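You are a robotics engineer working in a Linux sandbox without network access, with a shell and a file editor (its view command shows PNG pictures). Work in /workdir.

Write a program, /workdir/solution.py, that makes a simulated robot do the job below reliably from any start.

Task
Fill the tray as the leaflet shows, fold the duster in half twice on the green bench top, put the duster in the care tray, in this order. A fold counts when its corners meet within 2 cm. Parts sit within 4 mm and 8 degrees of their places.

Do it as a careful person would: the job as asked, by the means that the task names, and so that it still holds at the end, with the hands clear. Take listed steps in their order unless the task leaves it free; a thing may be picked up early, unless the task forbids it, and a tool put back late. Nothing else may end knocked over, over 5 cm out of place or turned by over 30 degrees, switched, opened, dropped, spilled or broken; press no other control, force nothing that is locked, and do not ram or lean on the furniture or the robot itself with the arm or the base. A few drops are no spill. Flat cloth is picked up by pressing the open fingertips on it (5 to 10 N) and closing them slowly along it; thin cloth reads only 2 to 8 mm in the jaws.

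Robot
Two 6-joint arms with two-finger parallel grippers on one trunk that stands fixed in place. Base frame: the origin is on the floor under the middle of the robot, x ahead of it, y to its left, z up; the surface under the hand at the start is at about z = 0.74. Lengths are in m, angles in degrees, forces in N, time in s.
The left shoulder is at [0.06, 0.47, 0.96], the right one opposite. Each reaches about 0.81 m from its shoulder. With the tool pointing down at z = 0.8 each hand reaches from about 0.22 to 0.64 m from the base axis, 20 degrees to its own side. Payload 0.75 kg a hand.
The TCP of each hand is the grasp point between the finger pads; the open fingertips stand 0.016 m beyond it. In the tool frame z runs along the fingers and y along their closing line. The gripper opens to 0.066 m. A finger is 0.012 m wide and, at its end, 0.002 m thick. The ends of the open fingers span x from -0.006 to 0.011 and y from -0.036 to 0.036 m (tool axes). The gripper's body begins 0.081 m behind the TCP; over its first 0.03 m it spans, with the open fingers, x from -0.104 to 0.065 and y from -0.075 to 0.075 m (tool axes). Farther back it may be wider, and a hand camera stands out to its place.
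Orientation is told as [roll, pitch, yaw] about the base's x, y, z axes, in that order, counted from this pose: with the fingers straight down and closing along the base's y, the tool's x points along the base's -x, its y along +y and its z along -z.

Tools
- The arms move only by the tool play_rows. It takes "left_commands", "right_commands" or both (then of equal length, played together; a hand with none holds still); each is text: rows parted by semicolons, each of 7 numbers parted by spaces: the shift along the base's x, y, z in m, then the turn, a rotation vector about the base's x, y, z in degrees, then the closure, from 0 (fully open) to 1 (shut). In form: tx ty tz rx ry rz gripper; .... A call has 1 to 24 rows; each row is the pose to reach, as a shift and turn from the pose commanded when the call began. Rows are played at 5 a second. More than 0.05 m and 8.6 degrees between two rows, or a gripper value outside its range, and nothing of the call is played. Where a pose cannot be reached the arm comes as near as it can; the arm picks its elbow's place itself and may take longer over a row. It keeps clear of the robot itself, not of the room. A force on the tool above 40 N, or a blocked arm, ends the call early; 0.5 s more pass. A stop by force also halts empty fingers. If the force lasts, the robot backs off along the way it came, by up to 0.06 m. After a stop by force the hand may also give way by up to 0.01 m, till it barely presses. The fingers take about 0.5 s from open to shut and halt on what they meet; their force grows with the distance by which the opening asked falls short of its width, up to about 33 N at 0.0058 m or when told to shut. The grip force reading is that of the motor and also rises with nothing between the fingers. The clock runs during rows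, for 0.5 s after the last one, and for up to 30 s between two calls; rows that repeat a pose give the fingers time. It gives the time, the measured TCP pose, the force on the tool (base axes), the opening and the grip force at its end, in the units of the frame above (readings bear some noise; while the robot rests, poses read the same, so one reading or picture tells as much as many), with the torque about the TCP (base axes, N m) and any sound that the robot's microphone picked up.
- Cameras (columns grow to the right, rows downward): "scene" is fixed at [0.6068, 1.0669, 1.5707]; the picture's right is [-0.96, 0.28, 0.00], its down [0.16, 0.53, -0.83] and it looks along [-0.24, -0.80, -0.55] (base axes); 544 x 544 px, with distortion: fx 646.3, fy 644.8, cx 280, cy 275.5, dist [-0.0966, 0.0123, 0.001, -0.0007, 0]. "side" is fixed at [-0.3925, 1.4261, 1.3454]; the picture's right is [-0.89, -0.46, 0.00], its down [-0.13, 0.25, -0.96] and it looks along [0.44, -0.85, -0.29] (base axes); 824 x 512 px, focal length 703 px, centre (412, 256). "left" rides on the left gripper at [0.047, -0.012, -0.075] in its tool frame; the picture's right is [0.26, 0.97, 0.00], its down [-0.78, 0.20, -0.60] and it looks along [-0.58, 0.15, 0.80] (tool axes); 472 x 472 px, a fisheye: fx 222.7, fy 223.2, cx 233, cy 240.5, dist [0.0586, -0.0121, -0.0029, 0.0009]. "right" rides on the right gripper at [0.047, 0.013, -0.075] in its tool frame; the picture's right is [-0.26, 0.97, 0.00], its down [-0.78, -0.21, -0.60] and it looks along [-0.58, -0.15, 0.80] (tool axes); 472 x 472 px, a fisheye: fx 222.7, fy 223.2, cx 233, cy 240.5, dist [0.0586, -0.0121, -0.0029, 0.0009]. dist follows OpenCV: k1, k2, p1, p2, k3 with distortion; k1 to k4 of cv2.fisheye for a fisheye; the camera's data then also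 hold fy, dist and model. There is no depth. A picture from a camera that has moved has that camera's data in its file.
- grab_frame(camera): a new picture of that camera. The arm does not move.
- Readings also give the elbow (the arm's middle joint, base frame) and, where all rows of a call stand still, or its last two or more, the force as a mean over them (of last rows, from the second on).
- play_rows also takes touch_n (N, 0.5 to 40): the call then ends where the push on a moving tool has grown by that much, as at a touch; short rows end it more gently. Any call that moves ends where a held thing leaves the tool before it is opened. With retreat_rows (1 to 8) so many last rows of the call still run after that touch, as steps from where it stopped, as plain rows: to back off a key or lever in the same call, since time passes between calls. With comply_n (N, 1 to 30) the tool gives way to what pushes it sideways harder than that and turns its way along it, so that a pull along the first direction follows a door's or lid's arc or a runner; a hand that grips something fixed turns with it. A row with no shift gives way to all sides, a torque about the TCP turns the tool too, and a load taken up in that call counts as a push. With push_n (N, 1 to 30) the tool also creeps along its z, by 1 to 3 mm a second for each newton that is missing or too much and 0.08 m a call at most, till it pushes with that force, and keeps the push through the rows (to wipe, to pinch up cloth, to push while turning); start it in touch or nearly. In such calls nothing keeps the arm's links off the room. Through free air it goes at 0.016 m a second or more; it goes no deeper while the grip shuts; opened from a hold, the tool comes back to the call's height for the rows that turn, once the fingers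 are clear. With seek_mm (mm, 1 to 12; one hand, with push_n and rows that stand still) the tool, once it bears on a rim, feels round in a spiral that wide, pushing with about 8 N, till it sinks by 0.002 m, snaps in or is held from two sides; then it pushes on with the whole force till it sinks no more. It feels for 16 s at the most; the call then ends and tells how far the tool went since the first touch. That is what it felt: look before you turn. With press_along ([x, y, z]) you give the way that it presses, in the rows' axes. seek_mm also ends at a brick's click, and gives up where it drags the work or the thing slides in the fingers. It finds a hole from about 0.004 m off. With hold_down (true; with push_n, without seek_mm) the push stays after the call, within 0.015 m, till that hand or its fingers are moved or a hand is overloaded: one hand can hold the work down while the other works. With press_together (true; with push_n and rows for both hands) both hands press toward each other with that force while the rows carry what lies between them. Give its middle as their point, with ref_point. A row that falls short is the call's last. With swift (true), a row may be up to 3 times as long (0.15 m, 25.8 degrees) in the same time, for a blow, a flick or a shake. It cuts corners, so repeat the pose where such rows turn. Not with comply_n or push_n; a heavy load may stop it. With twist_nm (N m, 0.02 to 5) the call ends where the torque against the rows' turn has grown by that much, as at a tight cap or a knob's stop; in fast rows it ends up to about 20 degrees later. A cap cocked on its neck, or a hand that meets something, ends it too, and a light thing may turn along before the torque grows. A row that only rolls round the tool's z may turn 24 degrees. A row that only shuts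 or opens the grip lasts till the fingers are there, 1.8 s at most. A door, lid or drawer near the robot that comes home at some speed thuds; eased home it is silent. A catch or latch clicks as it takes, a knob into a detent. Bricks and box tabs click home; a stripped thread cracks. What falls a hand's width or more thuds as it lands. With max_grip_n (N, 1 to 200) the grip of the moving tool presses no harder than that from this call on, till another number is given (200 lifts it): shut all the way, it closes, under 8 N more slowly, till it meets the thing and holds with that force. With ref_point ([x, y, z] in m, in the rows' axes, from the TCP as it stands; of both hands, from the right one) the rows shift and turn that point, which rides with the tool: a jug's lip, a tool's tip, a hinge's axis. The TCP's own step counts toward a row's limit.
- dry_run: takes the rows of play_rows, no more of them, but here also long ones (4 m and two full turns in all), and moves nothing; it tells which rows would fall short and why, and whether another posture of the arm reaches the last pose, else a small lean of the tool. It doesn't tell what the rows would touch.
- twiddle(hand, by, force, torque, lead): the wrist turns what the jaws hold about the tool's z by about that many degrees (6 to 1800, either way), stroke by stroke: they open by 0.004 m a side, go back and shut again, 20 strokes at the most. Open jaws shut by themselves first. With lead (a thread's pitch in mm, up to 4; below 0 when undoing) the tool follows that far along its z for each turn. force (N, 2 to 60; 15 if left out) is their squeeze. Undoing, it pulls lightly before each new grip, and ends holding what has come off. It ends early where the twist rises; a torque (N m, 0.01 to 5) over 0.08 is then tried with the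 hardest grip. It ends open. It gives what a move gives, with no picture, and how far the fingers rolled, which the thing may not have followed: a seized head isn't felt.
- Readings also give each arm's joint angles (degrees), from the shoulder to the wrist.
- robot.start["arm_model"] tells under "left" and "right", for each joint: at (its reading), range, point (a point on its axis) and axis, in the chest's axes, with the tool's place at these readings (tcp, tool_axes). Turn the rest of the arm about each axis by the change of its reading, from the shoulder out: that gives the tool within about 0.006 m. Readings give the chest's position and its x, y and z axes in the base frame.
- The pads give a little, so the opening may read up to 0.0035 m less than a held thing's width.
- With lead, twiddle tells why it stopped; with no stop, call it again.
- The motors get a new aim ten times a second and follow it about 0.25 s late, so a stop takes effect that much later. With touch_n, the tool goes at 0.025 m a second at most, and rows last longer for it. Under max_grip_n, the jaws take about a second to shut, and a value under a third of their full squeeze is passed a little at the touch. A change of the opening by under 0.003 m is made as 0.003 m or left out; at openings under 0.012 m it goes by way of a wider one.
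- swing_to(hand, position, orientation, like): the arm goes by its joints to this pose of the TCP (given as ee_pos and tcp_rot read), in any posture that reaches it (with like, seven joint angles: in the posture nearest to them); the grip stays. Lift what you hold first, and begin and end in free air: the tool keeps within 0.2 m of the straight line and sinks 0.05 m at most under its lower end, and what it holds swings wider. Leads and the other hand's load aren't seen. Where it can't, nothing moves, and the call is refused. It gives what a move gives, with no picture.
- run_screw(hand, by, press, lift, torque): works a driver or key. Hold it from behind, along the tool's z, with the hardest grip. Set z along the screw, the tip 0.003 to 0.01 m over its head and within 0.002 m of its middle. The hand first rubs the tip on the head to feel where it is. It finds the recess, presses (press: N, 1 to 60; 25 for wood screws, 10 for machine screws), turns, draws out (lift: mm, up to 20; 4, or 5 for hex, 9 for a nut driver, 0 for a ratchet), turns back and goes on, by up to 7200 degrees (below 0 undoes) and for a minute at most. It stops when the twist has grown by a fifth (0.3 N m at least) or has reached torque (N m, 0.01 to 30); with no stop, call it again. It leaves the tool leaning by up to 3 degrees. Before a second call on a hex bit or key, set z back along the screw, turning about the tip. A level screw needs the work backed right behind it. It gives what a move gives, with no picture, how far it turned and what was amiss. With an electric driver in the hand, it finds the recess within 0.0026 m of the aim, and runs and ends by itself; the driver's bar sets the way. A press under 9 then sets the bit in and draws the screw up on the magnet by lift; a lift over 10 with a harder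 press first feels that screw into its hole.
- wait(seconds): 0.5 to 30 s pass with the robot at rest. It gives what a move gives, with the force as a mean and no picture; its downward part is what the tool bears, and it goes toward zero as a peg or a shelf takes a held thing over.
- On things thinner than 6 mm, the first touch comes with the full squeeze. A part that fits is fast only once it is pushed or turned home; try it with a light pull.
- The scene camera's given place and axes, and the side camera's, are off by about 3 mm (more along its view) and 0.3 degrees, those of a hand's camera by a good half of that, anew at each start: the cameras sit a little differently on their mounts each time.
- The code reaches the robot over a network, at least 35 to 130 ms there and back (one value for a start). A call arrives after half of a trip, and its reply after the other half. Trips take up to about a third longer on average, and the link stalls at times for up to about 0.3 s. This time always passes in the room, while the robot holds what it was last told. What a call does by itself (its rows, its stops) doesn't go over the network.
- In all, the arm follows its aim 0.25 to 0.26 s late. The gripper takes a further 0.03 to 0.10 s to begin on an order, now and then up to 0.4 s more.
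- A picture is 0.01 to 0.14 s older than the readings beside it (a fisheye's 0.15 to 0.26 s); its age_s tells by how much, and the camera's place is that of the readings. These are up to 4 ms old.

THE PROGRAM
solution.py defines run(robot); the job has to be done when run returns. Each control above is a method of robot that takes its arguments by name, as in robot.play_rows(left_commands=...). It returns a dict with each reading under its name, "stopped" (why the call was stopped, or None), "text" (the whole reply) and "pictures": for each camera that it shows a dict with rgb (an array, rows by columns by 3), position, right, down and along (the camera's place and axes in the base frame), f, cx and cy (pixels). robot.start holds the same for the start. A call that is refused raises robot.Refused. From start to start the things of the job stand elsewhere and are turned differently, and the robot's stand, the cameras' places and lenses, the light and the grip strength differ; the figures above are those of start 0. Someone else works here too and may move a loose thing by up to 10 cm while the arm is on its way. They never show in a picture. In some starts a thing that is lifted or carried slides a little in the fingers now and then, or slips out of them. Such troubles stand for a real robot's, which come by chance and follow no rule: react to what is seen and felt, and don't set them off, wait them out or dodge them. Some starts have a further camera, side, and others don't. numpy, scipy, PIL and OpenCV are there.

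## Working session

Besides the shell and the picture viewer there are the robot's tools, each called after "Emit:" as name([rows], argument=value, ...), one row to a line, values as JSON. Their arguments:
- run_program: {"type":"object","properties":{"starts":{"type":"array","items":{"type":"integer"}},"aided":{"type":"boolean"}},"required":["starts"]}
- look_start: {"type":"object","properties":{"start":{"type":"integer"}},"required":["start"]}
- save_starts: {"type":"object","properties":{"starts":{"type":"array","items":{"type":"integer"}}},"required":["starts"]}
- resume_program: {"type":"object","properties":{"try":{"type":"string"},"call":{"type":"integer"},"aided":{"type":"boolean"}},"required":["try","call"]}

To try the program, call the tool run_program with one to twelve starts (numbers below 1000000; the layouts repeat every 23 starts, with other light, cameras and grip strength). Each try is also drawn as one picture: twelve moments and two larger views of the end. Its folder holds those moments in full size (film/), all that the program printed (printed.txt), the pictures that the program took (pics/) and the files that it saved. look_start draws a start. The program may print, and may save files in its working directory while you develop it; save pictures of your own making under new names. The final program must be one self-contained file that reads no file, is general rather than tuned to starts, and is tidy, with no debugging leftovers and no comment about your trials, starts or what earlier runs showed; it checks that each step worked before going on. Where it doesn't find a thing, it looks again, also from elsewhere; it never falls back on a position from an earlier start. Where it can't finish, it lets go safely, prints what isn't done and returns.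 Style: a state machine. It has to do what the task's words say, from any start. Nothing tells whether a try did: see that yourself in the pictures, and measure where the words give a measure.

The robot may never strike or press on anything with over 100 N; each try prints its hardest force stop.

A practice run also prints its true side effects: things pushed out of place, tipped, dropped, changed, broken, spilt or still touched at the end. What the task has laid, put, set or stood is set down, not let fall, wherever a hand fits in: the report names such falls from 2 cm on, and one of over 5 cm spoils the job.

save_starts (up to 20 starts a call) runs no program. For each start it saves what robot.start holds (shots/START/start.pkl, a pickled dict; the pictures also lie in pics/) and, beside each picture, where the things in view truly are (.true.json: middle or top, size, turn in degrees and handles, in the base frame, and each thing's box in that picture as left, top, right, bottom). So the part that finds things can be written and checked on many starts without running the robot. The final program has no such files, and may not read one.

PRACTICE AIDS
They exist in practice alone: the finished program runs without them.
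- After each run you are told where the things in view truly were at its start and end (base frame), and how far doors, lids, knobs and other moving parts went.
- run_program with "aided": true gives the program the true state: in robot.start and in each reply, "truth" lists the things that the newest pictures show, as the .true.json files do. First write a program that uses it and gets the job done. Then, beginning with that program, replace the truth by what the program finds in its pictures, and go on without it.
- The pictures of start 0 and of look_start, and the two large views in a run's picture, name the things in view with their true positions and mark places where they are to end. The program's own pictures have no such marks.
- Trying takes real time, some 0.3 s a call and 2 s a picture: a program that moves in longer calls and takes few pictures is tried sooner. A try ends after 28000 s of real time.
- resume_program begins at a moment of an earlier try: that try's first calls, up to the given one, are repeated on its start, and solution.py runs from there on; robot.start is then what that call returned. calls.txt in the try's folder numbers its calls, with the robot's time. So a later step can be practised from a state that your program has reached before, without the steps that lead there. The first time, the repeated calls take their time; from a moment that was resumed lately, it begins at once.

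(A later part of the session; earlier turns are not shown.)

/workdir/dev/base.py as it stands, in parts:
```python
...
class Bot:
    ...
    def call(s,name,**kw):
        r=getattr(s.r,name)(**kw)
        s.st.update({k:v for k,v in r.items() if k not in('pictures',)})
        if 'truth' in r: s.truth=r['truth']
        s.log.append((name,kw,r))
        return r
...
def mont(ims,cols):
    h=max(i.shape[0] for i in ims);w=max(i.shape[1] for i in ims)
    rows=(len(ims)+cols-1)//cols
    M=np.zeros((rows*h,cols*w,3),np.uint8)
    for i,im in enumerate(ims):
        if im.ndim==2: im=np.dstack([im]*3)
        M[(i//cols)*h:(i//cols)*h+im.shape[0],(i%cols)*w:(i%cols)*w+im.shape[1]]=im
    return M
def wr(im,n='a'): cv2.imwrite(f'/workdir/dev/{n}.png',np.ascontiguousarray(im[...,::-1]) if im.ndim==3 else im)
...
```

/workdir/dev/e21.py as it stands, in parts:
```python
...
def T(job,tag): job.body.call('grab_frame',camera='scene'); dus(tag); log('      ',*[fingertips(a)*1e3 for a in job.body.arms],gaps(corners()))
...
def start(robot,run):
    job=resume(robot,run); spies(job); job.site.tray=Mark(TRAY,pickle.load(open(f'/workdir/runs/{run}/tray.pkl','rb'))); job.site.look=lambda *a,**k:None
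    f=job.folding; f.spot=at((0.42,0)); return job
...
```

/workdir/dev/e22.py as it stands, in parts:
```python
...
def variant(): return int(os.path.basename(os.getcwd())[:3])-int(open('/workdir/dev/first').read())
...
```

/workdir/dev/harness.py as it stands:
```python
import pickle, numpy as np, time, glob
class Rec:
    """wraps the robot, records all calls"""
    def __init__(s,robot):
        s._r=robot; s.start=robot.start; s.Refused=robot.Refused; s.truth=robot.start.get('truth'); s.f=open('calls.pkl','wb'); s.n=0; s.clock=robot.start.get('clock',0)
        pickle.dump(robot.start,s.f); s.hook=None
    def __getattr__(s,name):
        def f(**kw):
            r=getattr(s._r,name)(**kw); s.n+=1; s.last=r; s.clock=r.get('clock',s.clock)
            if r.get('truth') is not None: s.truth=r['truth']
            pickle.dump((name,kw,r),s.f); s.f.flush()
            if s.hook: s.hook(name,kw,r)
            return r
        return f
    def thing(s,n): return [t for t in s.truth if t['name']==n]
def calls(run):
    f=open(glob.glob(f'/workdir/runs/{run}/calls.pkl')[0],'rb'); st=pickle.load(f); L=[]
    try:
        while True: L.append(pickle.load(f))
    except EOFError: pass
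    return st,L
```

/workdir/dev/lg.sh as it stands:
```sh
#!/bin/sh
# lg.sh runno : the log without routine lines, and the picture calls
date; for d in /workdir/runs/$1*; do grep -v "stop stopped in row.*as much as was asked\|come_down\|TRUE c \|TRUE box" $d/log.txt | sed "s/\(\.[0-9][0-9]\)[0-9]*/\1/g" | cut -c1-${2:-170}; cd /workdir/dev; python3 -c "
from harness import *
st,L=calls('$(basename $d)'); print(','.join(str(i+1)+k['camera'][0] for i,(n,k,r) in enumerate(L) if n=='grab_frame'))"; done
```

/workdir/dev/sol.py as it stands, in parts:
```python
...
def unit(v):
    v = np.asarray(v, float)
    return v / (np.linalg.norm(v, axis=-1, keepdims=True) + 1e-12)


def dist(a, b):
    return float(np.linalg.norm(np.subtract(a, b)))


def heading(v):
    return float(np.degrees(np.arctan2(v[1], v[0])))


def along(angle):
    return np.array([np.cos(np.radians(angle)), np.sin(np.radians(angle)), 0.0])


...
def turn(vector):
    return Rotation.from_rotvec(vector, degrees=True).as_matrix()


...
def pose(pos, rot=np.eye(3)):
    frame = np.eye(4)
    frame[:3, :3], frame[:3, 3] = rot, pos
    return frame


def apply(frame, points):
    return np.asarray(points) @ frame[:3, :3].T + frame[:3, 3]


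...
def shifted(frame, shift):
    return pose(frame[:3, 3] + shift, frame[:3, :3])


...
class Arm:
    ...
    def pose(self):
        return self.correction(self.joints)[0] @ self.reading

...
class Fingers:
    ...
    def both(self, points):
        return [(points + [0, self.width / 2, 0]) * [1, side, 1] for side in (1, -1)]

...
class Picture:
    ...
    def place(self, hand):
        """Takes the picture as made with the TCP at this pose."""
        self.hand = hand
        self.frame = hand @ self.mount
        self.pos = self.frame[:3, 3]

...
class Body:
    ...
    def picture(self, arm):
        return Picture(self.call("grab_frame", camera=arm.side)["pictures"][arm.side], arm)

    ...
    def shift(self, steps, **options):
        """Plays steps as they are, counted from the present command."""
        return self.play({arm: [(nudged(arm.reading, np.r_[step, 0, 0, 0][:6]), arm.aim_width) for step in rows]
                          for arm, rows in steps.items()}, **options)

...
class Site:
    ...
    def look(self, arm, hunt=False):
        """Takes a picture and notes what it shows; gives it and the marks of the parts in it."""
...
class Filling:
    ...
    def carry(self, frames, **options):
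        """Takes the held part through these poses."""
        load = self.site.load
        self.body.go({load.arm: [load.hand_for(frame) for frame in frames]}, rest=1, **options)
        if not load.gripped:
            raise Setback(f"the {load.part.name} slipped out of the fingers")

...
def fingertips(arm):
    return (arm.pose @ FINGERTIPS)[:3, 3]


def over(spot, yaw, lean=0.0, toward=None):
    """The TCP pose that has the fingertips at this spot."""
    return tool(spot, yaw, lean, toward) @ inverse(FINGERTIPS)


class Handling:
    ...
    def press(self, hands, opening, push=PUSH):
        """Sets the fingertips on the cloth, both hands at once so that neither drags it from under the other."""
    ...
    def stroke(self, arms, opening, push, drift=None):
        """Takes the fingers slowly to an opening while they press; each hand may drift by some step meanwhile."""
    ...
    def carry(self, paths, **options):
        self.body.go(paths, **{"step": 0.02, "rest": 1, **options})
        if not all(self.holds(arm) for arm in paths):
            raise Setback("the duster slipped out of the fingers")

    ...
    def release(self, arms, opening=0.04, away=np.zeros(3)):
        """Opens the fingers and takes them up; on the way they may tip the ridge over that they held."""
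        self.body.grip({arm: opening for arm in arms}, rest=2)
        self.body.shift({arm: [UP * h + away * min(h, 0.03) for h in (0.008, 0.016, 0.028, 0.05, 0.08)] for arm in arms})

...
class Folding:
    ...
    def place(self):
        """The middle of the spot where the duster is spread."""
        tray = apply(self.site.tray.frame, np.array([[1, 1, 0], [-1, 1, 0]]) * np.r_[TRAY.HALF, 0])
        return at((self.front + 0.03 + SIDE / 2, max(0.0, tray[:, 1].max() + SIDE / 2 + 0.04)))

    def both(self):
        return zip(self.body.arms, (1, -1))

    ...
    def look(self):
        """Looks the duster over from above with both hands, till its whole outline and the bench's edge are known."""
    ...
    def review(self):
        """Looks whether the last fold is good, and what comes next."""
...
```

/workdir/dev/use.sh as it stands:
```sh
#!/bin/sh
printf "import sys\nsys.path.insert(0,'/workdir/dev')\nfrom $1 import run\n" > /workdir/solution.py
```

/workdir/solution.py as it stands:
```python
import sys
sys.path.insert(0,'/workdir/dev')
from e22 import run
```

Emit:
resume_program(try="049_start2", call=238, aided=true)

```text
start 2: the program ran to its end; ended at 469 s after 27 calls; force stops 0; side effects: none; picture: runs/051_start2/film.png
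truly, at the start (base frame, m): wax tin middle [0.373, 0.182, 0.755], turned -125.0 degrees; oil bottle middle [0.438, 0.375, 0.782], turned 150.0 degrees; cork sanding block middle [0.313, 0.087, 0.757], turned -139.0 degrees; filler stick middle [0.493, 0.36, 0.766], turned 43.0 degrees; filler stick middle [0.366, 0.28, 0.766], turned -172.0 degrees; duster middle [0.561, 0.245, 0.756], its own corners [[0.537, 0.364, 0.743], [0.53, 0.267, 0.744], [0.646, 0.152, 0.741], [0.54, 0.263, 0.787]], 20% lying open; green bench top top [0.608, -0.05, 0.74], turned -90.0 degrees; care tray top [0.391, -0.375, 0.744], turned -90.0 degrees
truly, at the end (base frame, m): wax tin middle [0.484, 0.742, 0.755], turned -81.0 degrees; oil bottle middle [0.297, 0.745, 0.782], turned 165.0 degrees; cork sanding block middle [0.435, 0.725, 0.757], turned -84.0 degrees; filler stick middle [0.352, 0.745, 0.766], turned 55.0 degrees; filler stick middle [0.399, 0.746, 0.766], turned -141.0 degrees; duster middle [0.36, -0.001, 0.746], its own corners [[0.291, 0.07, 0.748], [0.305, 0.071, 0.741], [0.297, 0.069, 0.743], [0.266, 0.04, 0.741]], 26% lying open; green bench top top [0.608, -0.05, 0.74], turned -90.0 degrees; care tray top [0.391, -0.375, 0.744], turned -90.0 degrees; care tray middle [0.428, -0.375, 0.755], turned -90.0 degrees
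```

Emit:
resume_program(try="049_start2", call=238, aided=true)

```text
start 2: the program ran to its end; ended at 467 s after 25 calls; force stops 0; side effects: none; picture: runs/052_start2/film.png
truly, at the start (base frame, m): wax tin middle [0.373, 0.182, 0.755], turned -125.0 degrees; oil bottle middle [0.438, 0.375, 0.782], turned 150.0 degrees; cork sanding block middle [0.313, 0.087, 0.757], turned -139.0 degrees; filler stick middle [0.493, 0.36, 0.766], turned 43.0 degrees; filler stick middle [0.366, 0.28, 0.766], turned -172.0 degrees; duster middle [0.561, 0.245, 0.756], its own corners [[0.537, 0.364, 0.743], [0.53, 0.267, 0.744], [0.646, 0.152, 0.741], [0.54, 0.263, 0.787]], 20% lying open; green bench top top [0.608, -0.05, 0.74], turned -90.0 degrees; care tray top [0.391, -0.375, 0.744], turned -90.0 degrees
truly, at the end (base frame, m): wax tin middle [0.484, 0.742, 0.755], turned -81.0 degrees; oil bottle middle [0.297, 0.745, 0.782], turned 165.0 degrees; cork sanding block middle [0.435, 0.725, 0.757], turned -84.0 degrees; filler stick middle [0.352, 0.745, 0.766], turned 55.0 degrees; filler stick middle [0.399, 0.746, 0.766], turned -141.0 degrees; duster middle [0.348, -0.012, 0.753], its own corners [[0.282, 0.063, 0.745], [0.387, 0.024, 0.741], [0.363, 0.038, 0.741], [0.232, -0.016, 0.741]], 28% lying open; green bench top top [0.608, -0.05, 0.74], turned -90.0 degrees; care tray top [0.391, -0.375, 0.744], turned -90.0 degrees; care tray middle [0.428, -0.375, 0.755], turned -90.0 degrees
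```

Emit:
resume_program(try="049_start2", call=238, aided=true)

```text
start 2: the program ran to its end; ended at 476 s after 37 calls; force stops 0; side effects: none; picture: runs/053_start2/film.png
truly, at the start (base frame, m): wax tin middle [0.373, 0.182, 0.755], turned -125.0 degrees; oil bottle middle [0.438, 0.375, 0.782], turned 150.0 degrees; cork sanding block middle [0.313, 0.087, 0.757], turned -139.0 degrees; filler stick middle [0.493, 0.36, 0.766], turned 43.0 degrees; filler stick middle [0.366, 0.28, 0.766], turned -172.0 degrees; duster middle [0.561, 0.245, 0.756], its own corners [[0.537, 0.364, 0.743], [0.53, 0.267, 0.744], [0.646, 0.152, 0.741], [0.54, 0.263, 0.787]], 20% lying open; green bench top top [0.608, -0.05, 0.74], turned -90.0 degrees; care tray top [0.391, -0.375, 0.744], turned -90.0 degrees
truly, at the end (base frame, m): wax tin middle [0.484, 0.742, 0.755], turned -81.0 degrees; oil bottle middle [0.297, 0.745, 0.782], turned 165.0 degrees; cork sanding block middle [0.435, 0.725, 0.757], turned -84.0 degrees; filler stick middle [0.352, 0.745, 0.766], turned 55.0 degrees; filler stick middle [0.399, 0.746, 0.766], turned -141.0 degrees; duster middle [0.331, -0.002, 0.745], its own corners [[0.268, 0.071, 0.741], [0.274, 0.061, 0.741], [0.27, 0.058, 0.741], [0.269, 0.051, 0.742]], 25% lying open; green bench top top [0.608, -0.05, 0.74], turned -90.0 degrees; care tray top [0.391, -0.375, 0.744], turned -90.0 degrees; care tray middle [0.428, -0.375, 0.755], turned -90.0 degrees
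```

```bash
cd /workdir; for r in 051 052 053; do sh dev/lg.sh $r 200 | tail -n +4; done
```

```text
6 432    aim [410.43  59.85 740.    ] -84.9 [420.69 -54.11 740.    ] -264.9
12 441    touch [411.43  60.11 745.41] [420.31 -53.12 744.63]
16 453   TRUE pinched 3.0 2.7 span 107 ('(285 59 746) (505 82 742) (506 84 741) (276 49 741)', 0.39, 0.79)
16 453        [407.18  59.97 770.28] [417.93 -53.89 766.91] 21:2 30:14
18 455   TRUE up ('(383 68 747) (401 69 759) (402 71 749) (371 45 741)', 0.08, 0.89)
18 455        [407.93  58.17 868.24] [419.04 -52.95 866.07] 10:22 20:19 21:10 30:27 31:42 32:41
20 458   TRUE gap ('(198 61 790) (208 63 801) (209 63 791) (196 36 761)', 0.08, 0.93)
20 458        [207.91  46.54 910.75] [208.33 -47.31 909.52] 10:15 20:11 21:10 30:38 31:50 32:42
20 458 [-1.4  4.9  0.4]
22 463   TRUE laid ('(294 71 746) (307 71 741) (299 69 742) (267 40 741)', 0.24, 0.77)
22 463        [419.83   48.92 746.75] [419.57 -48.37 748.93] 10:14 20:7 21:8 30:41 31:51 32:43
22 463 [ 0.9 -3.7  1. ]
27 469   TRUE look ('(291 70 748) (305 71 741) (297 69 743) (266 40 741)', 0.26, 0.77)
27 469    look area 0.27 stray 23 fit 36 cuts [ 2.50  4.54  3.04 32.59] front 234 quad [304. -87. 451. -66. 443.  67. 263.  69.] GAPS 10:16 20:8 21:8 30:40 31:50 32:42
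2l,3r,5l,6r,11l,12r,16s,18s,20s,22s,26l,27r
6 432    aim [410.38  59.91 740.    ] -84.9 [420.62 -54.09 740.    ] -264.9
14 452   TRUE pinched 1.9 2.2 span 105 ('(274 52 747) (524 74 742) (536 72 741) (261 38 741)', 0.44, 0.79)
14 452        [408.27  57.84 772.12] [419.68 -52.88 768.36] 21:12 30:20
16 454   TRUE up ('(359 57 743) (439 62 746) (459 59 741) (336 9 741)', 0.18, 0.88)
16 454        [408.57   56.61 870.28] [420.02 -52.59 865.71] 10:80 21:21 30:53
18 456   TRUE gap ('(204 55 777) (222 46 782) (235 34 754) (199 -25 731)', 0.1, 0.92)
18 456        [207.26  45.73 909.94] [208.25 -46.92 909.81] 10:21 20:44 21:33 30:92 31:90 32:73
18 456 [ 0.1  5.9 -0.8]
20 461   TRUE laid ('(286 62 743) (388 22 741) (364 37 740) (234 -18 741)', 0.27, 0.77)
20 461        [420.91  48.89 747.63] [417.80 -47.62 749.34] 20:82 21:28 30:95
20 461 [-1.2 -4.2 -0.1]
25 467   TRUE look ('(282 63 745) (387 24 741) (363 38 741) (232 -16 741)', 0.28, 0.77)
25 467    look area 0.29 stray 44 fit 56 cuts [ 9.95 13.03   2.99 60.47] front 234 quad [ 278. -107.  445.  -57.  428.   68.  229.   51.] GAPS 20:85 21:28 30:94
2l,3r,5l,6r,14s,16s,18s,20s,24l,25r
6 433 corners [260.98  55.77 740.    ] [272.11 -75.75 740.    ]
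15 451      stop stopped in row 5 (left hand): the held thing left the tool; the commanded pose is now the measured one
18 454   TRUE pinched 3.2 3.0 span 87 ('(276 54 764) (522 82 742) (521 85 741) (276 50 755)', 0.43, 0.79)
18 454        [294.32  35.57 777.45] [302.47  -53.30 774.59] 21:3 30:10
20 457   TRUE up ('(304 58 1006) (321 42 772) (319 42 762) (303 54 997)', 0.07, 1.03)
20 457        [ 322.03   38.79 1019.71] [ 325.24  -39.68 1018.98] 21:10 30:10
20 457 [  0.4 -12.   -2.1]
22 462   TRUE drawn ('(461 55 824) (285 64 744) (280 61 745) (460 51 816)', 0.33, 0.85)
22 462        [479.19  37.18 836.85] [478.40  -35.73 838.79 ] 21:6 30:9
24 465   TRUE back ('(353 60 804) (285 64 744) (280 61 745) (353 56 794)', 0.26, 0.83)
24 465        [370.35  40.95 816.95] [368.63 -41.95   814.98] 10:91 20:94 21:6 30:11 31:85 32:88
26 465 lower [283.67  62.64 740.    ] [280.24 -83.40 740.    ]
29 470 goal [298.67  46.64 740.    ] [295.24 -32.45 740.    ]
30 470   TRUE placed ('(279 64 741) (277 58 740) (272 54 741) (276 50 742)', 0.24, 0.76)
30 470        [300.00  46.01  748.28] [295.16  -32.55 746.44] 10:6 20:12 21:6 30:14 31:8 32:6
37 476   TRUE look ('(268 71 741) (274 61 741) (270 58 741) (269 51 742)', 0.25, 0.76)
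37 476    look area 0.26 stray 7 fit 13 cuts [5.23 5.04 4.93 4.05] front 234 quad [270. -86. 409. -89. 416.  65. 274.  71.] GAPS 10:12 20:13 21:5 30:20 31:11 32:7
2l,3r,5l,6r,18s,20s,22s,24s,25l,26r,30s,31l,32r,36l,37r
```

```bash
cd /workdir/dev; cat > crop.py <<'E'
"""crop.py cols x0 y0 x1 y1 run:n,n -> upright crops of hand pictures"""
import sys
from harness import *
from base import *
cols=int(sys.argv[1]); x0,y0,x1,y1=map(int,sys.argv[2:6]); S=1600//cols; ims=[]
for arg in sys.argv[6:]:
    run,idx=arg.split(':'); st,L=calls(run.replace('s','_start'))
    for i in eval('[%s]'%idx):
        n,k,r=L[i-1]; im=np.ascontiguousarray(r['pictures'][k['camera']]['rgb'][::-1,::-1][y0:y1,x0:x1])
        im=cv2.resize(im,(S,S*(y1-y0)//(x1-x0)),interpolation=cv2.INTER_CUBIC); cv2.putText(im,f'{run}:{i}',(3,14),0,0.5,(255,0,255),2); ims.append(im)
wr(mont(ims,cols))
E
python3 crop.py 2 60 200 420 380 051s2:5,11 053s2:25,31,32,36
```

```text
(no output)
```

View /workdir/dev/a.png

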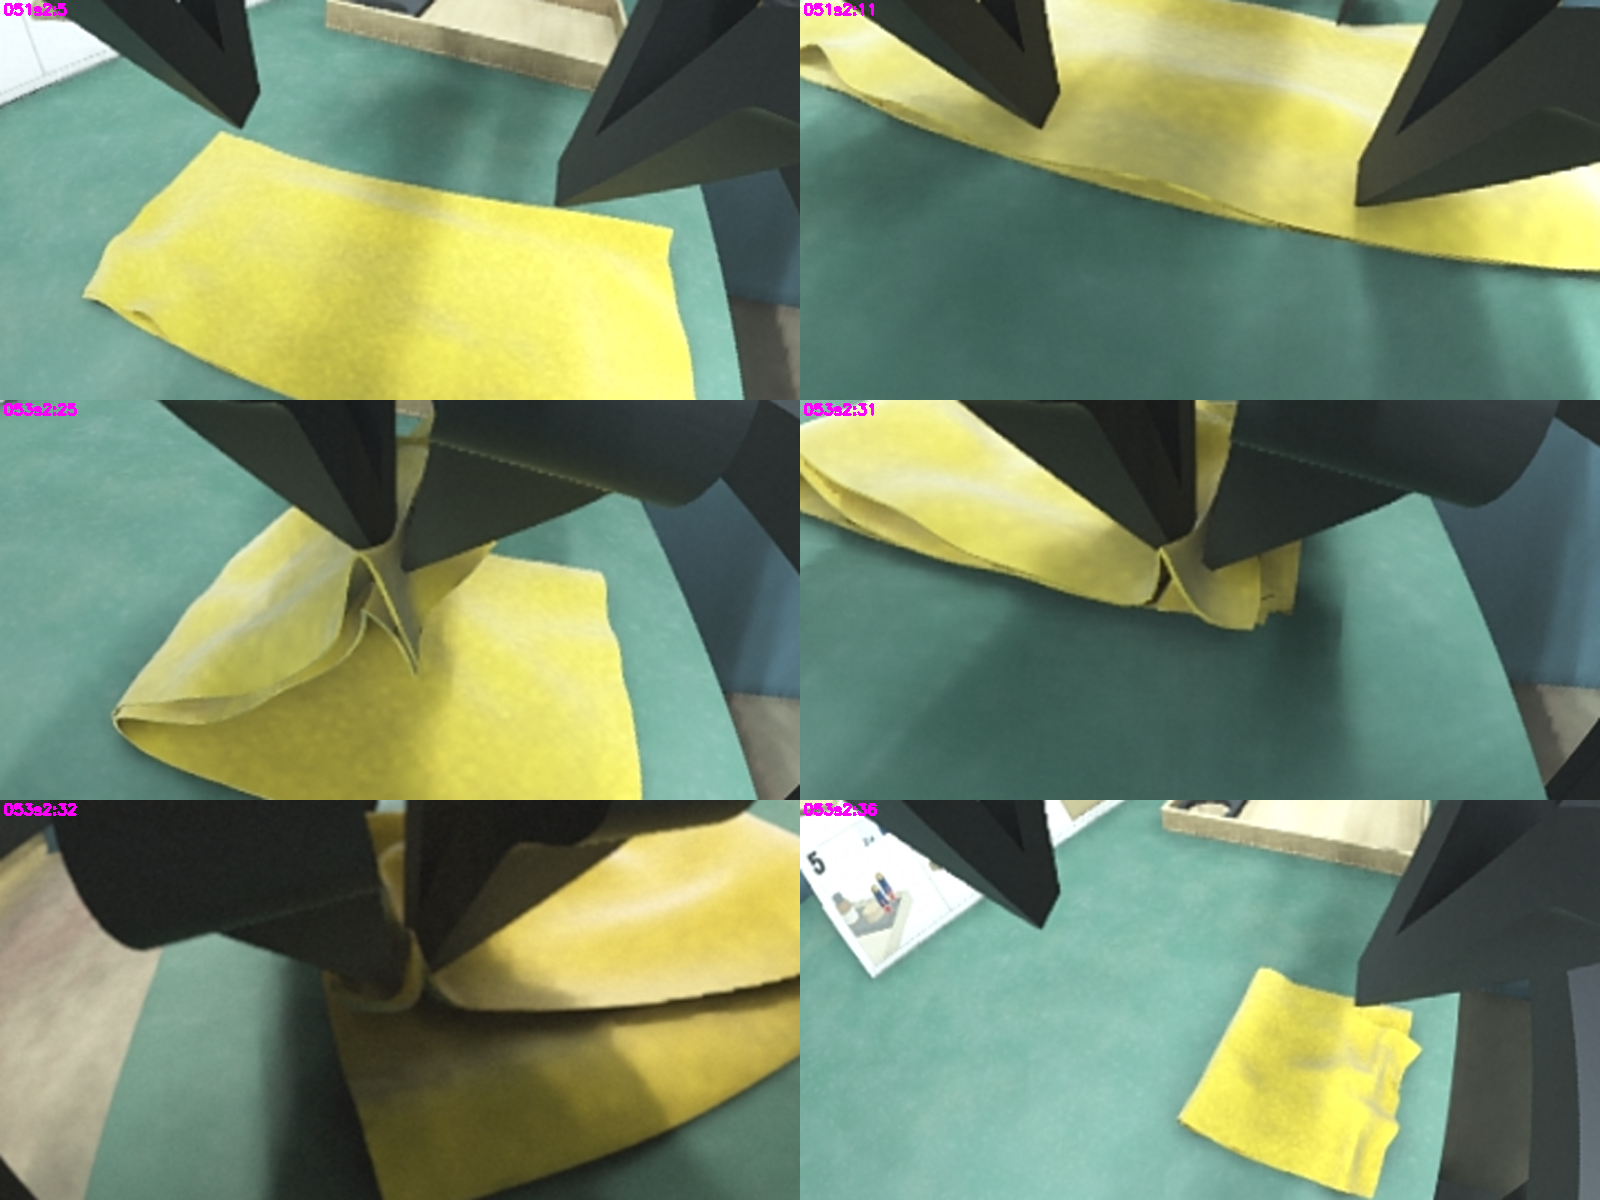

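```bash
cd /workdir/dev; cat > e23.py <<'E'
from e22 import *
def drape(job,w,inset,leans,give=0.004,push=10):
    f=job.folding; b=job.body; H=f.hands; L,R=arms=b.arms; f.INSET=(0.014,0.0); lean=dict(zip(arms,leans)); hands=f.aim()
    for a,i in zip(arms,inset):
        yaw=heading(hands[a][:3,1])-90; hands[a]=over(apply(hands[a],FINGERTIPS[:3,3])+i*along(yaw),yaw,lean[a])
    H.press(hands,w,push); b.picture(L); H.stroke(hands,0,push); span=dist(fingertips(L),fingertips(R)); e=unit(fingertips(R)-fingertips(L))*give
    b.shift({L:[UP*0.012+e,UP*0.03+e,UP*0.05+e],R:[UP*0.012-e,UP*0.03-e,UP*0.05-e]}); T(job,'pinched %.1f %.1f span %.0f'%(L.width*1e3,R.width*1e3,span*1e3)); b.picture(L)
    H.carry({a:[shifted(a.pose,UP*0.1)] for a in arms})
    def paths(course): return {a:[pose(at((f.front+x,f.place[1]+s*span/2),z),turn([0,t,0]))@over(np.zeros(3),-90*s,lean[a]) for x,z,t in course] for a,s in f.both()}
    H.carry(paths([(0.1,0.16,0),(-0.03,0.16,10)]),step=0.025); T(job,'gap'); log(R.force-L.force); b.picture(L)
    H.carry(paths([(-0.03,0.075,15),(0.03,0.07,25),(0.09,0.05,30),(0.15,0.02,30),(0.18,0.008,30),(0.19,0.003,30)]),step=0.018); T(job,'laid')
    H.release(arms,0.022,np.array([1.3,0,0])); f.folds,f.crease,f.spot=2,0.0,at((f.front+0.14,f.place[1])); f.review()
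def run(robot):
    job=start(robot,'049_start2'); f=job.folding; f.folds=1; f.look(); v=variant()
    [lambda:drape(job,0.066,(0.03,0.016),(22,36)),lambda:drape(job,0.066,(0.03,0.016),(22,36),push=20),lambda:drape(job,0.05,(0.03,0.016),(22,36),push=14)][v]()
E
echo 54 > first; sh use.sh e23
```

```text
(no output)
```

Emit:
resume_program(try="049_start2", call=238, aided=true)

```text
start 2: the program ran to its end; ended at 479 s after 35 calls; force stops 0; side effects: none; picture: runs/054_start2/film.png
truly, at the start (base frame, m): wax tin middle [0.373, 0.182, 0.755], turned -125.0 degrees; oil bottle middle [0.438, 0.375, 0.782], turned 150.0 degrees; cork sanding block middle [0.313, 0.087, 0.757], turned -139.0 degrees; filler stick middle [0.493, 0.36, 0.766], turned 43.0 degrees; filler stick middle [0.366, 0.28, 0.766], turned -172.0 degrees; duster middle [0.561, 0.245, 0.756], its own corners [[0.537, 0.364, 0.743], [0.53, 0.267, 0.744], [0.646, 0.152, 0.741], [0.54, 0.263, 0.787]], 20% lying open; green bench top top [0.608, -0.05, 0.74], turned -90.0 degrees; care tray top [0.391, -0.375, 0.744], turned -90.0 degrees
truly, at the end (base frame, m): wax tin middle [0.484, 0.742, 0.755], turned -81.0 degrees; oil bottle middle [0.297, 0.745, 0.782], turned 165.0 degrees; cork sanding block middle [0.435, 0.725, 0.757], turned -84.0 degrees; filler stick middle [0.352, 0.745, 0.766], turned 55.0 degrees; filler stick middle [0.399, 0.746, 0.766], turned -141.0 degrees; duster middle [0.362, 0.009, 0.744], its own corners [[0.296, 0.082, 0.75], [0.304, 0.08, 0.741], [0.303, 0.082, 0.743], [0.277, 0.063, 0.741]], 26% lying open; green bench top top [0.608, -0.05, 0.74], turned -90.0 degrees; care tray top [0.391, -0.375, 0.744], turned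 -90.0 degrees; care tray middle [0.428, -0.375, 0.755], turned -90.0 degrees
```

Emit:
resume_program(try="049_start2", call=238, aided=true)

```text
start 2: the program crashed; ended at 465 s after 29 calls; force stops 1, the hardest at 43 N; side effects: care cloth is still touched; picture: runs/055_start2/film.png
truly, at the start (base frame, m): wax tin middle [0.373, 0.182, 0.755], turned -125.0 degrees; oil bottle middle [0.438, 0.375, 0.782], turned 150.0 degrees; cork sanding block middle [0.313, 0.087, 0.757], turned -139.0 degrees; filler stick middle [0.493, 0.36, 0.766], turned 43.0 degrees; filler stick middle [0.366, 0.28, 0.766], turned -172.0 degrees; duster middle [0.561, 0.245, 0.756], its own corners [[0.537, 0.364, 0.743], [0.53, 0.267, 0.744], [0.646, 0.152, 0.741], [0.54, 0.263, 0.787]], 20% lying open; green bench top top [0.608, -0.05, 0.74], turned -90.0 degrees; care tray top [0.391, -0.375, 0.744], turned -90.0 degrees
truly, at the end (base frame, m): wax tin middle [0.484, 0.742, 0.755], turned -81.0 degrees; oil bottle middle [0.297, 0.745, 0.782], turned 165.0 degrees; cork sanding block middle [0.435, 0.725, 0.757], turned -84.0 degrees; filler stick middle [0.352, 0.745, 0.766], turned 55.0 degrees; filler stick middle [0.399, 0.746, 0.766], turned -141.0 degrees; duster middle [0.202, 0.01, 0.782], its own corners [[0.185, 0.07, 0.719], [0.204, 0.073, 0.722], [0.195, 0.079, 0.719], [0.182, 0.036, 0.711]], 9% lying open; green bench top top [0.608, -0.05, 0.74], turned -90.0 degrees; care tray top [0.391, -0.375, 0.744], turned -90.0 degrees; care tray middle [0.428, -0.375, 0.755], turned -90.0 degrees
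Traceback (most recent call last):
  File "/workdir/dev/e23.py", line 15, in run
    [lambda:drape(job,0.066,(0.03,0.016),(22,36)),lambda:drape(job,0.066,(0.03,0.016),(22,36),push=20),lambda:drape(job,0.05,(0.03,0.016),(22,36),push=14)][v]()
    ~~~~~~~~~~~~~~~~~~~~~~~~~~~~~~~~~~~~~~~~~~~~~~~~~~~~~~~~~~~~~~~~~~~~~~~~~~~~~~~~~~~~~~~~~~~~~~~~~~~~~~~~~~~~~~~~~~~~~~~~~~~~~~~~~~~~~~~~~~~~~~~~~~~~~~~~~~^^
  File "/workdir/dev/e23.py", line 15, in <lambda>
    [lambda:drape(job,0.066,(0.03,0.016),(22,36)),lambda:drape(job,0.066,(0.03,0.016),(22,36),push=20),lambda:drape(job,0.05,(0.03,0.016),(22,36),push=14)][v]()
                                                         ~~~~~^^^^^^^^^^^^^^^^^^^^^^^^^^^^^^^^^^^^^^^^
  File "/workdir/dev/e23.py", line 11, in drape
    H.carry(paths([(-0.03,0.075,15),(0.03,0.07,25),(0.09,0.05,30),(0.15,0.02,30),(0.18,0.008,30),(0.19,0.003,30)]),step=0.018); T(job,'laid')
    ~~~~~~~^^^^^^^^^^^^^^^^^^^^^^^^^^^^^^^^^^^^^^^^^^^^^^^^^^^^^^^^^^^^^^^^^^^^^^^^^^^^^^^^^^^^^^^^^^^^^^^^^^^^^^^^^^^^^^^^^^^
  File "/workdir/dev/sol.py", line 1489, in carry
    self.body.go(paths, **{"step": 0.02, "rest": 1, **options})
    ~~~~~~~~~~~~^^^^^^^^^^^^^^^^^^^^^^^^^^^^^^^^^^^^^^^^^^^^^^^
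  File "/workdir/dev/sol.py", line 819, in go
    raise Setback(stop)
sol.Setback: stopped in row 7 (left hand): the force on the tool passed its limit at 43 N (the readings are from after the stop) (hand on the other arm); the commanded pose is now the measured one
```

Emit:
resume_program(try="049_start2", call=238, aided=true)

```text
start 2: the program ran to its end; ended at 472 s after 29 calls; force stops 0; side effects: none; picture: runs/056_start2/film.png
truly, at the start (base frame, m): wax tin middle [0.373, 0.182, 0.755], turned -125.0 degrees; oil bottle middle [0.438, 0.375, 0.782], turned 150.0 degrees; cork sanding block middle [0.313, 0.087, 0.757], turned -139.0 degrees; filler stick middle [0.493, 0.36, 0.766], turned 43.0 degrees; filler stick middle [0.366, 0.28, 0.766], turned -172.0 degrees; duster middle [0.561, 0.245, 0.756], its own corners [[0.537, 0.364, 0.743], [0.53, 0.267, 0.744], [0.646, 0.152, 0.741], [0.54, 0.263, 0.787]], 20% lying open; green bench top top [0.608, -0.05, 0.74], turned -90.0 degrees; care tray top [0.391, -0.375, 0.744], turned -90.0 degrees
truly, at the end (base frame, m): wax tin middle [0.484, 0.742, 0.755], turned -81.0 degrees; oil bottle middle [0.297, 0.745, 0.782], turned 165.0 degrees; cork sanding block middle [0.435, 0.725, 0.757], turned -84.0 degrees; filler stick middle [0.352, 0.745, 0.766], turned 55.0 degrees; filler stick middle [0.399, 0.746, 0.766], turned -141.0 degrees; duster middle [0.349, 0.01, 0.744], its own corners [[0.284, 0.083, 0.748], [0.289, 0.081, 0.741], [0.289, 0.088, 0.742], [0.264, 0.059, 0.741]], 27% lying open; green bench top top [0.608, -0.05, 0.74], turned -90.0 degrees; care tray top [0.391, -0.375, 0.744], turned -90.0 degrees; care tray middle [0.428, -0.375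, 0.755], turned -90.0 degrees
```

```bash
cd /workdir; for r in 054 055 056; do sh dev/lg.sh $r 200 | tail -n +5; done
```

```text
14 446    touch [411.70  45.50 744.81 ] [422.25  -53.28 744.64]
23 463   TRUE pinched 2.7 2.7 span 92 ('(285 53 748) (498 86 742) (500 90 741) (278 46 741)', 0.38, 0.79)
23 463        [405.79  46.78 767.58] [421.35 -53.29 769.61] 21:5 30:12
27 467   TRUE gap ('(205 75 794) (212 67 799) (209 74 794) (208 57 772)', 0.07, 0.93)
27 467        [207.38  42.12 911.82] [209.43 -42.43 911.85] 10:12 20:4 21:9 30:29 31:29 32:28
27 467 [-0.1  4.5 -1.6]
30 472   TRUE laid ('(297 83 747) (305 80 742) (303 82 743) (277 64 741)', 0.24, 0.77)
30 472        [418.76  43.89 752.42] [417.87 -46.78 748.08] 10:10 20:7 21:3 30:28 31:32 32:32
35 479   TRUE look ('(296 82 750) (304 80 741) (303 82 743) (277 63 741)', 0.26, 0.75)
35 479    look area 0.27 stray 16 fit 26 cuts [ 2.93  7.24  5.61 19.40] front 234 quad [297. -69. 447. -69. 451.  77. 281.  80.] GAPS 10:12 20:10 21:3 30:28 31:32 32:32
2l,3r,5l,6r,13l,14r,20l,23s,24l,27s,28l,30s,34l,35r
14 446    touch [411.86  45.66 744.83] [421.93 -53.46 744.85]
20 455      stop stopped in row 8 (left hand): the held thing left the tool; the commanded pose is now the measured one
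23 458   TRUE pinched 2.7 2.4 span 61 ('(296 50 747) (508 85 742) (512 89 741) (293 46 741)', 0.36, 0.78)
23 458        [418.97  32.29 758.87 ] [432.21 -41.31 758.21] 21:6 30:8
27 462   TRUE gap ('(209 61 801) (222 78 808) (221 81 802) (206 35 794)', 0.1, 0.94)
27 462        [232.51  40.14 915.46] [236.40 -41.12 910.80] 10:23 20:23 21:7 30:27 31:48 32:49
27 462 [  1.4 -40.3  -3.1]
29 465      stop stopped in row 7 (left hand): the force on the tool passed its limit at 43 N (the readings are from after the 
2l,3r,5l,6r,13l,14r,19l,23s,24l,27s,28l
17 456   TRUE pinched 1.9 2.7 span 88 ('(280 67 749) (519 87 742) (518 90 741) (272 60 741)', 0.43, 0.77)
17 456        [406.50  46.26 764.35] [419.68 -54.00 765.29] 21:3 30:13
21 460   TRUE gap ('(198 76 783) (214 77 792) (210 89 786) (202 58 761)', 0.08, 0.92)
21 460        [207.05  40.00 911.66] [208.23 -41.52 911.58] 10:18 20:18 21:14 30:29 31:38 32:41
21 460 [0.5 5.5 0.4]
24 465   TRUE laid ('(287 84 747) (290 81 741) (291 88 742) (265 60 741)', 0.26, 0.76)
24 465        [419.45  42.45 749.35] [419.83 -44.07  748.81 ] 10:7 20:8 21:7 30:33 31:33 32:38
29 471   TRUE look ('(284 83 748) (289 81 741) (289 88 742) (264 59 741)', 0.27, 0.76)
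29 471    look area 0.28 stray 20 fit 28 cuts [ 2.62  4.23  8.08 26.06] front 234 quad [284. -71. 437. -63. 439.  80. 267.  87.] GAPS 10:9 20:9 21:7 30:32 31:33 32:38
2l,3r,5l,6r,14l,17s,18l,21s,22l,24s,28l,29r
```

```bash
cd /workdir && ls && wc -l src/*.py && cat src/s1_core.py
```

```text
dev
pics
runs
shots
solution.py
src
start0
  206 src/s1_core.py
  204 src/s1b_shapes.py
  454 src/s2_body.py
  133 src/s3_site.py
  125 src/s3b_outline.py
  291 src/s4_parts.py
  115 src/s4b_handling.py
  272 src/s5_cloth.py
   33 src/s9_main.py
 1833 total
from enum import Enum, auto

import cv2
import numpy as np
from scipy.spatial.transform import Rotation

BENCH_Z = 0.74
FULL_OPEN = 0.066
TIP = 0.016                       # the fingertips stand this far beyond the TCP
UP = np.array([0.0, 0.0, 1.0])
FINGERS_DOWN = np.diag([-1.0, 1.0, -1.0])


class Setback(Exception):
    """A step did not work; the state machine decides what comes next."""


# ---------------------------------------------------------------- geometry

def unit(v):
    v = np.asarray(v, float)
    return v / (np.linalg.norm(v, axis=-1, keepdims=True) + 1e-12)


def dist(a, b):
    return float(np.linalg.norm(np.subtract(a, b)))


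def heading(v):
    return float(np.degrees(np.arctan2(v[1], v[0])))


def along(angle):
    return np.array([np.cos(np.radians(angle)), np.sin(np.radians(angle)), 0.0])


def wrap(angle, period=360):
    return (angle + period / 2) % period - period / 2


def at(xy, height=0.0):
    """The point so high above the bench."""
    return np.array([xy[0], xy[1], BENCH_Z + height])


def turn(vector):
    return Rotation.from_rotvec(vector, degrees=True).as_matrix()


def turn_vector(rot):
    return Rotation.from_matrix(rot).as_rotvec(degrees=True)


def pose(pos, rot=np.eye(3)):
    frame = np.eye(4)
    frame[:3, :3], frame[:3, 3] = rot, pos
    return frame


def apply(frame, points):
    return np.asarray(points) @ frame[:3, :3].T + frame[:3, 3]


def inverse(frame):
    return pose(-frame[:3, :3].T @ frame[:3, 3], frame[:3, :3].T)


def shifted(frame, shift):
    return pose(frame[:3, 3] + shift, frame[:3, :3])


def raised(frame, height):
    """The frame, lifted if it is lower than so much above the bench."""
    return shifted(frame, UP * max(0.0, BENCH_Z + height - frame[2, 3]))


def tilt(frame):
    return float(np.degrees(np.arccos(np.clip(frame[2, 2], -1, 1))))


def from_line(points, start, end):
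    """How far these points are from a stretch of line."""
    run = np.subtract(end, start)
    share = np.clip((points - start) @ run / (run @ run + 1e-12), 0, 1)
    return np.linalg.norm(points - start - share[..., None] * run, axis=-1)


def nudged(frame, step):
    """The frame shifted (m) and turned about its own origin (degrees)."""
    return pose(frame[:3, 3] + step[:3], turn(step[3:]) @ frame[:3, :3])


def offset(start, end):
    """The step that nudges start into end."""
    return np.r_[end[:3, 3] - start[:3, 3], turn_vector(end[:3, :3] @ start[:3, :3].T)]


def tool(pos, yaw=0.0, lean=0.0, toward=None):
    """A TCP pose with the fingers down, their tips leaning toward a heading."""
    axis = along((yaw if toward is None else toward) - 90)
    return pose(pos, turn(lean * axis) @ turn(yaw * UP) @ FINGERS_DOWN)


# ---------------------------------------------------------------- the arms

class Arm:
    """Kinematics of one arm, with a model of how the true hand lies off its readings.

    The model's terms: six joint offsets, four sags under gravity, an offset of the tool and one of the shoulder."""

    JOINTS = [0, 1, 3, 4, 5, 6]
    LONGEST = 0.582               # from shoulder to wrist, with some bend left in the elbow
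    SPREAD = np.array([1.3, 1.0, 1.0, 4.0, 2.0, 2.5] + [1.2] * 4
                      + [0.003] * 3 + [0.3, 0.3, 0.5] + [0.002] * 3 + [0.3] * 3)

    def __init__(self, side, start):
        model = start["arm_model"][side]
        chest = pose(start["chest position"], np.array(start["chest axes"]).T)
        self.side = side
        self.axis = unit(np.array(model["axis"])[self.JOINTS] @ chest[:3, :3].T)
        self.point = apply(chest, np.array(model["point"])[self.JOINTS])
        self.zero = np.array(model["at"])[self.JOINTS]
        self.range = np.array(model["range"])[self.JOINTS]
        self.home = chest @ pose(model["tcp"], Rotation.from_matrix(np.array(model["tool_axes"]).T).as_matrix())
        self.shoulder = self.point[1]
        self.errors = np.zeros(len(self.SPREAD))
        self.camera_shift = np.zeros(3)
        self.bench_tone = None    # the bench's colour in this hand's camera
        self.aim_width = start[side + "_gripper_width"]
        self.read(start)

    def read(self, reply):
        side = self.side
        rot = Rotation.from_euler("xyz", reply[side + "_tcp_rot"], degrees=True).as_matrix()
        self.reading = pose(reply[side + "_ee_pos"], rot @ FINGERS_DOWN)
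        self.joints = np.array(reply[side + "_joint angles"])[self.JOINTS]
        self.width = reply[side + "_gripper_width"]
        self.force = np.array(reply[side + "_ft_force"])
        self.torque = np.array(reply[side + "_torque"])

    def chain(self, joints):
        """The TCP pose, and each joint's axis and a point on it."""
        rot, shift, axes, points = np.eye(3), np.zeros(3), [], []
        for axis, point, step in zip(self.axis, self.point, turn(self.axis * (joints - self.zero)[:, None])):
            axes.append(rot @ axis)
            points.append(rot @ point + shift)
            shift = shift + rot @ (point - step @ point)
            rot = rot @ step
        return pose(shift, rot) @ self.home, np.array(axes), np.array(points)

    @staticmethod
    def jacobian(tcp, axes, points):
        return np.vstack([np.radians(np.cross(axes, tcp[:3, 3] - points)).T, axes.T])

    def correction(self, joints):
        """The transform from read to true poses in this posture, and its slope by the model's terms."""
        tcp, axes, points = self.chain(joints)
        e = self.errors
        lever = np.einsum("ij,ij->i", np.cross(tcp[:3, 3] - points[1:5], -UP), axes[1:5])
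        true, axes, points = self.chain(joints + e[:6] + np.r_[0, e[6:10] * lever, 0])
        stand = pose(self.shoulder + e[16:19], turn(e[19:])) @ pose(-self.shoulder)
        true = stand @ true @ pose(e[10:13], turn(e[13:16]))
        by_joint = self.jacobian(true, axes, points)
        by_stand = np.eye(6)
        by_stand[:3, 3:] = np.radians(np.cross(np.eye(3), true[:3, 3] - self.shoulder)).T
        slope = np.hstack([by_joint, by_joint[:, 1:5] * lever, np.kron(np.eye(2), true[:3, :3]), by_stand])
        return true @ inverse(tcp), slope

    @property
    def pose(self):
        return self.correction(self.joints)[0] @ self.reading

    @property
    def pos(self):
        return self.pose[:3, 3]

    def solve(self, target, joints):
        """Joint angles for a read pose, found from a nearby posture."""
        for _ in range(25):
            tcp, axes, points = self.chain(joints)
            weight = np.array([200.0] * 3 + [1.0] * 3)
            miss = offset(tcp, target) * weight
            if np.abs(miss).max() < 0.02:
                break
            slope = self.jacobian(tcp, axes, points) * weight[:, None]
            step = np.linalg.solve(slope.T @ slope + 1e-3 * np.eye(6), slope.T @ miss)
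            joints = joints + step * min(1, 25 / np.abs(step).max())
        return joints

    def as_read(self, target, joints):
        """The reading at which the hand truly stands at target, and the joint angles there."""
        aim = target
        for _ in range(2):
            joints = self.solve(aim, joints)
            aim = inverse(self.correction(joints)[0]) @ target
        return aim, joints

    def azimuth(self, pos):
        return heading(np.subtract(pos[:2], self.shoulder[:2]))

    def stretch(self, target):
        """How far the wrist is from the shoulder."""
        return dist(apply(target, [0, 0, -0.2]), self.shoulder)

    def reaches(self, target):
        return self.stretch(target) < self.LONGEST
```

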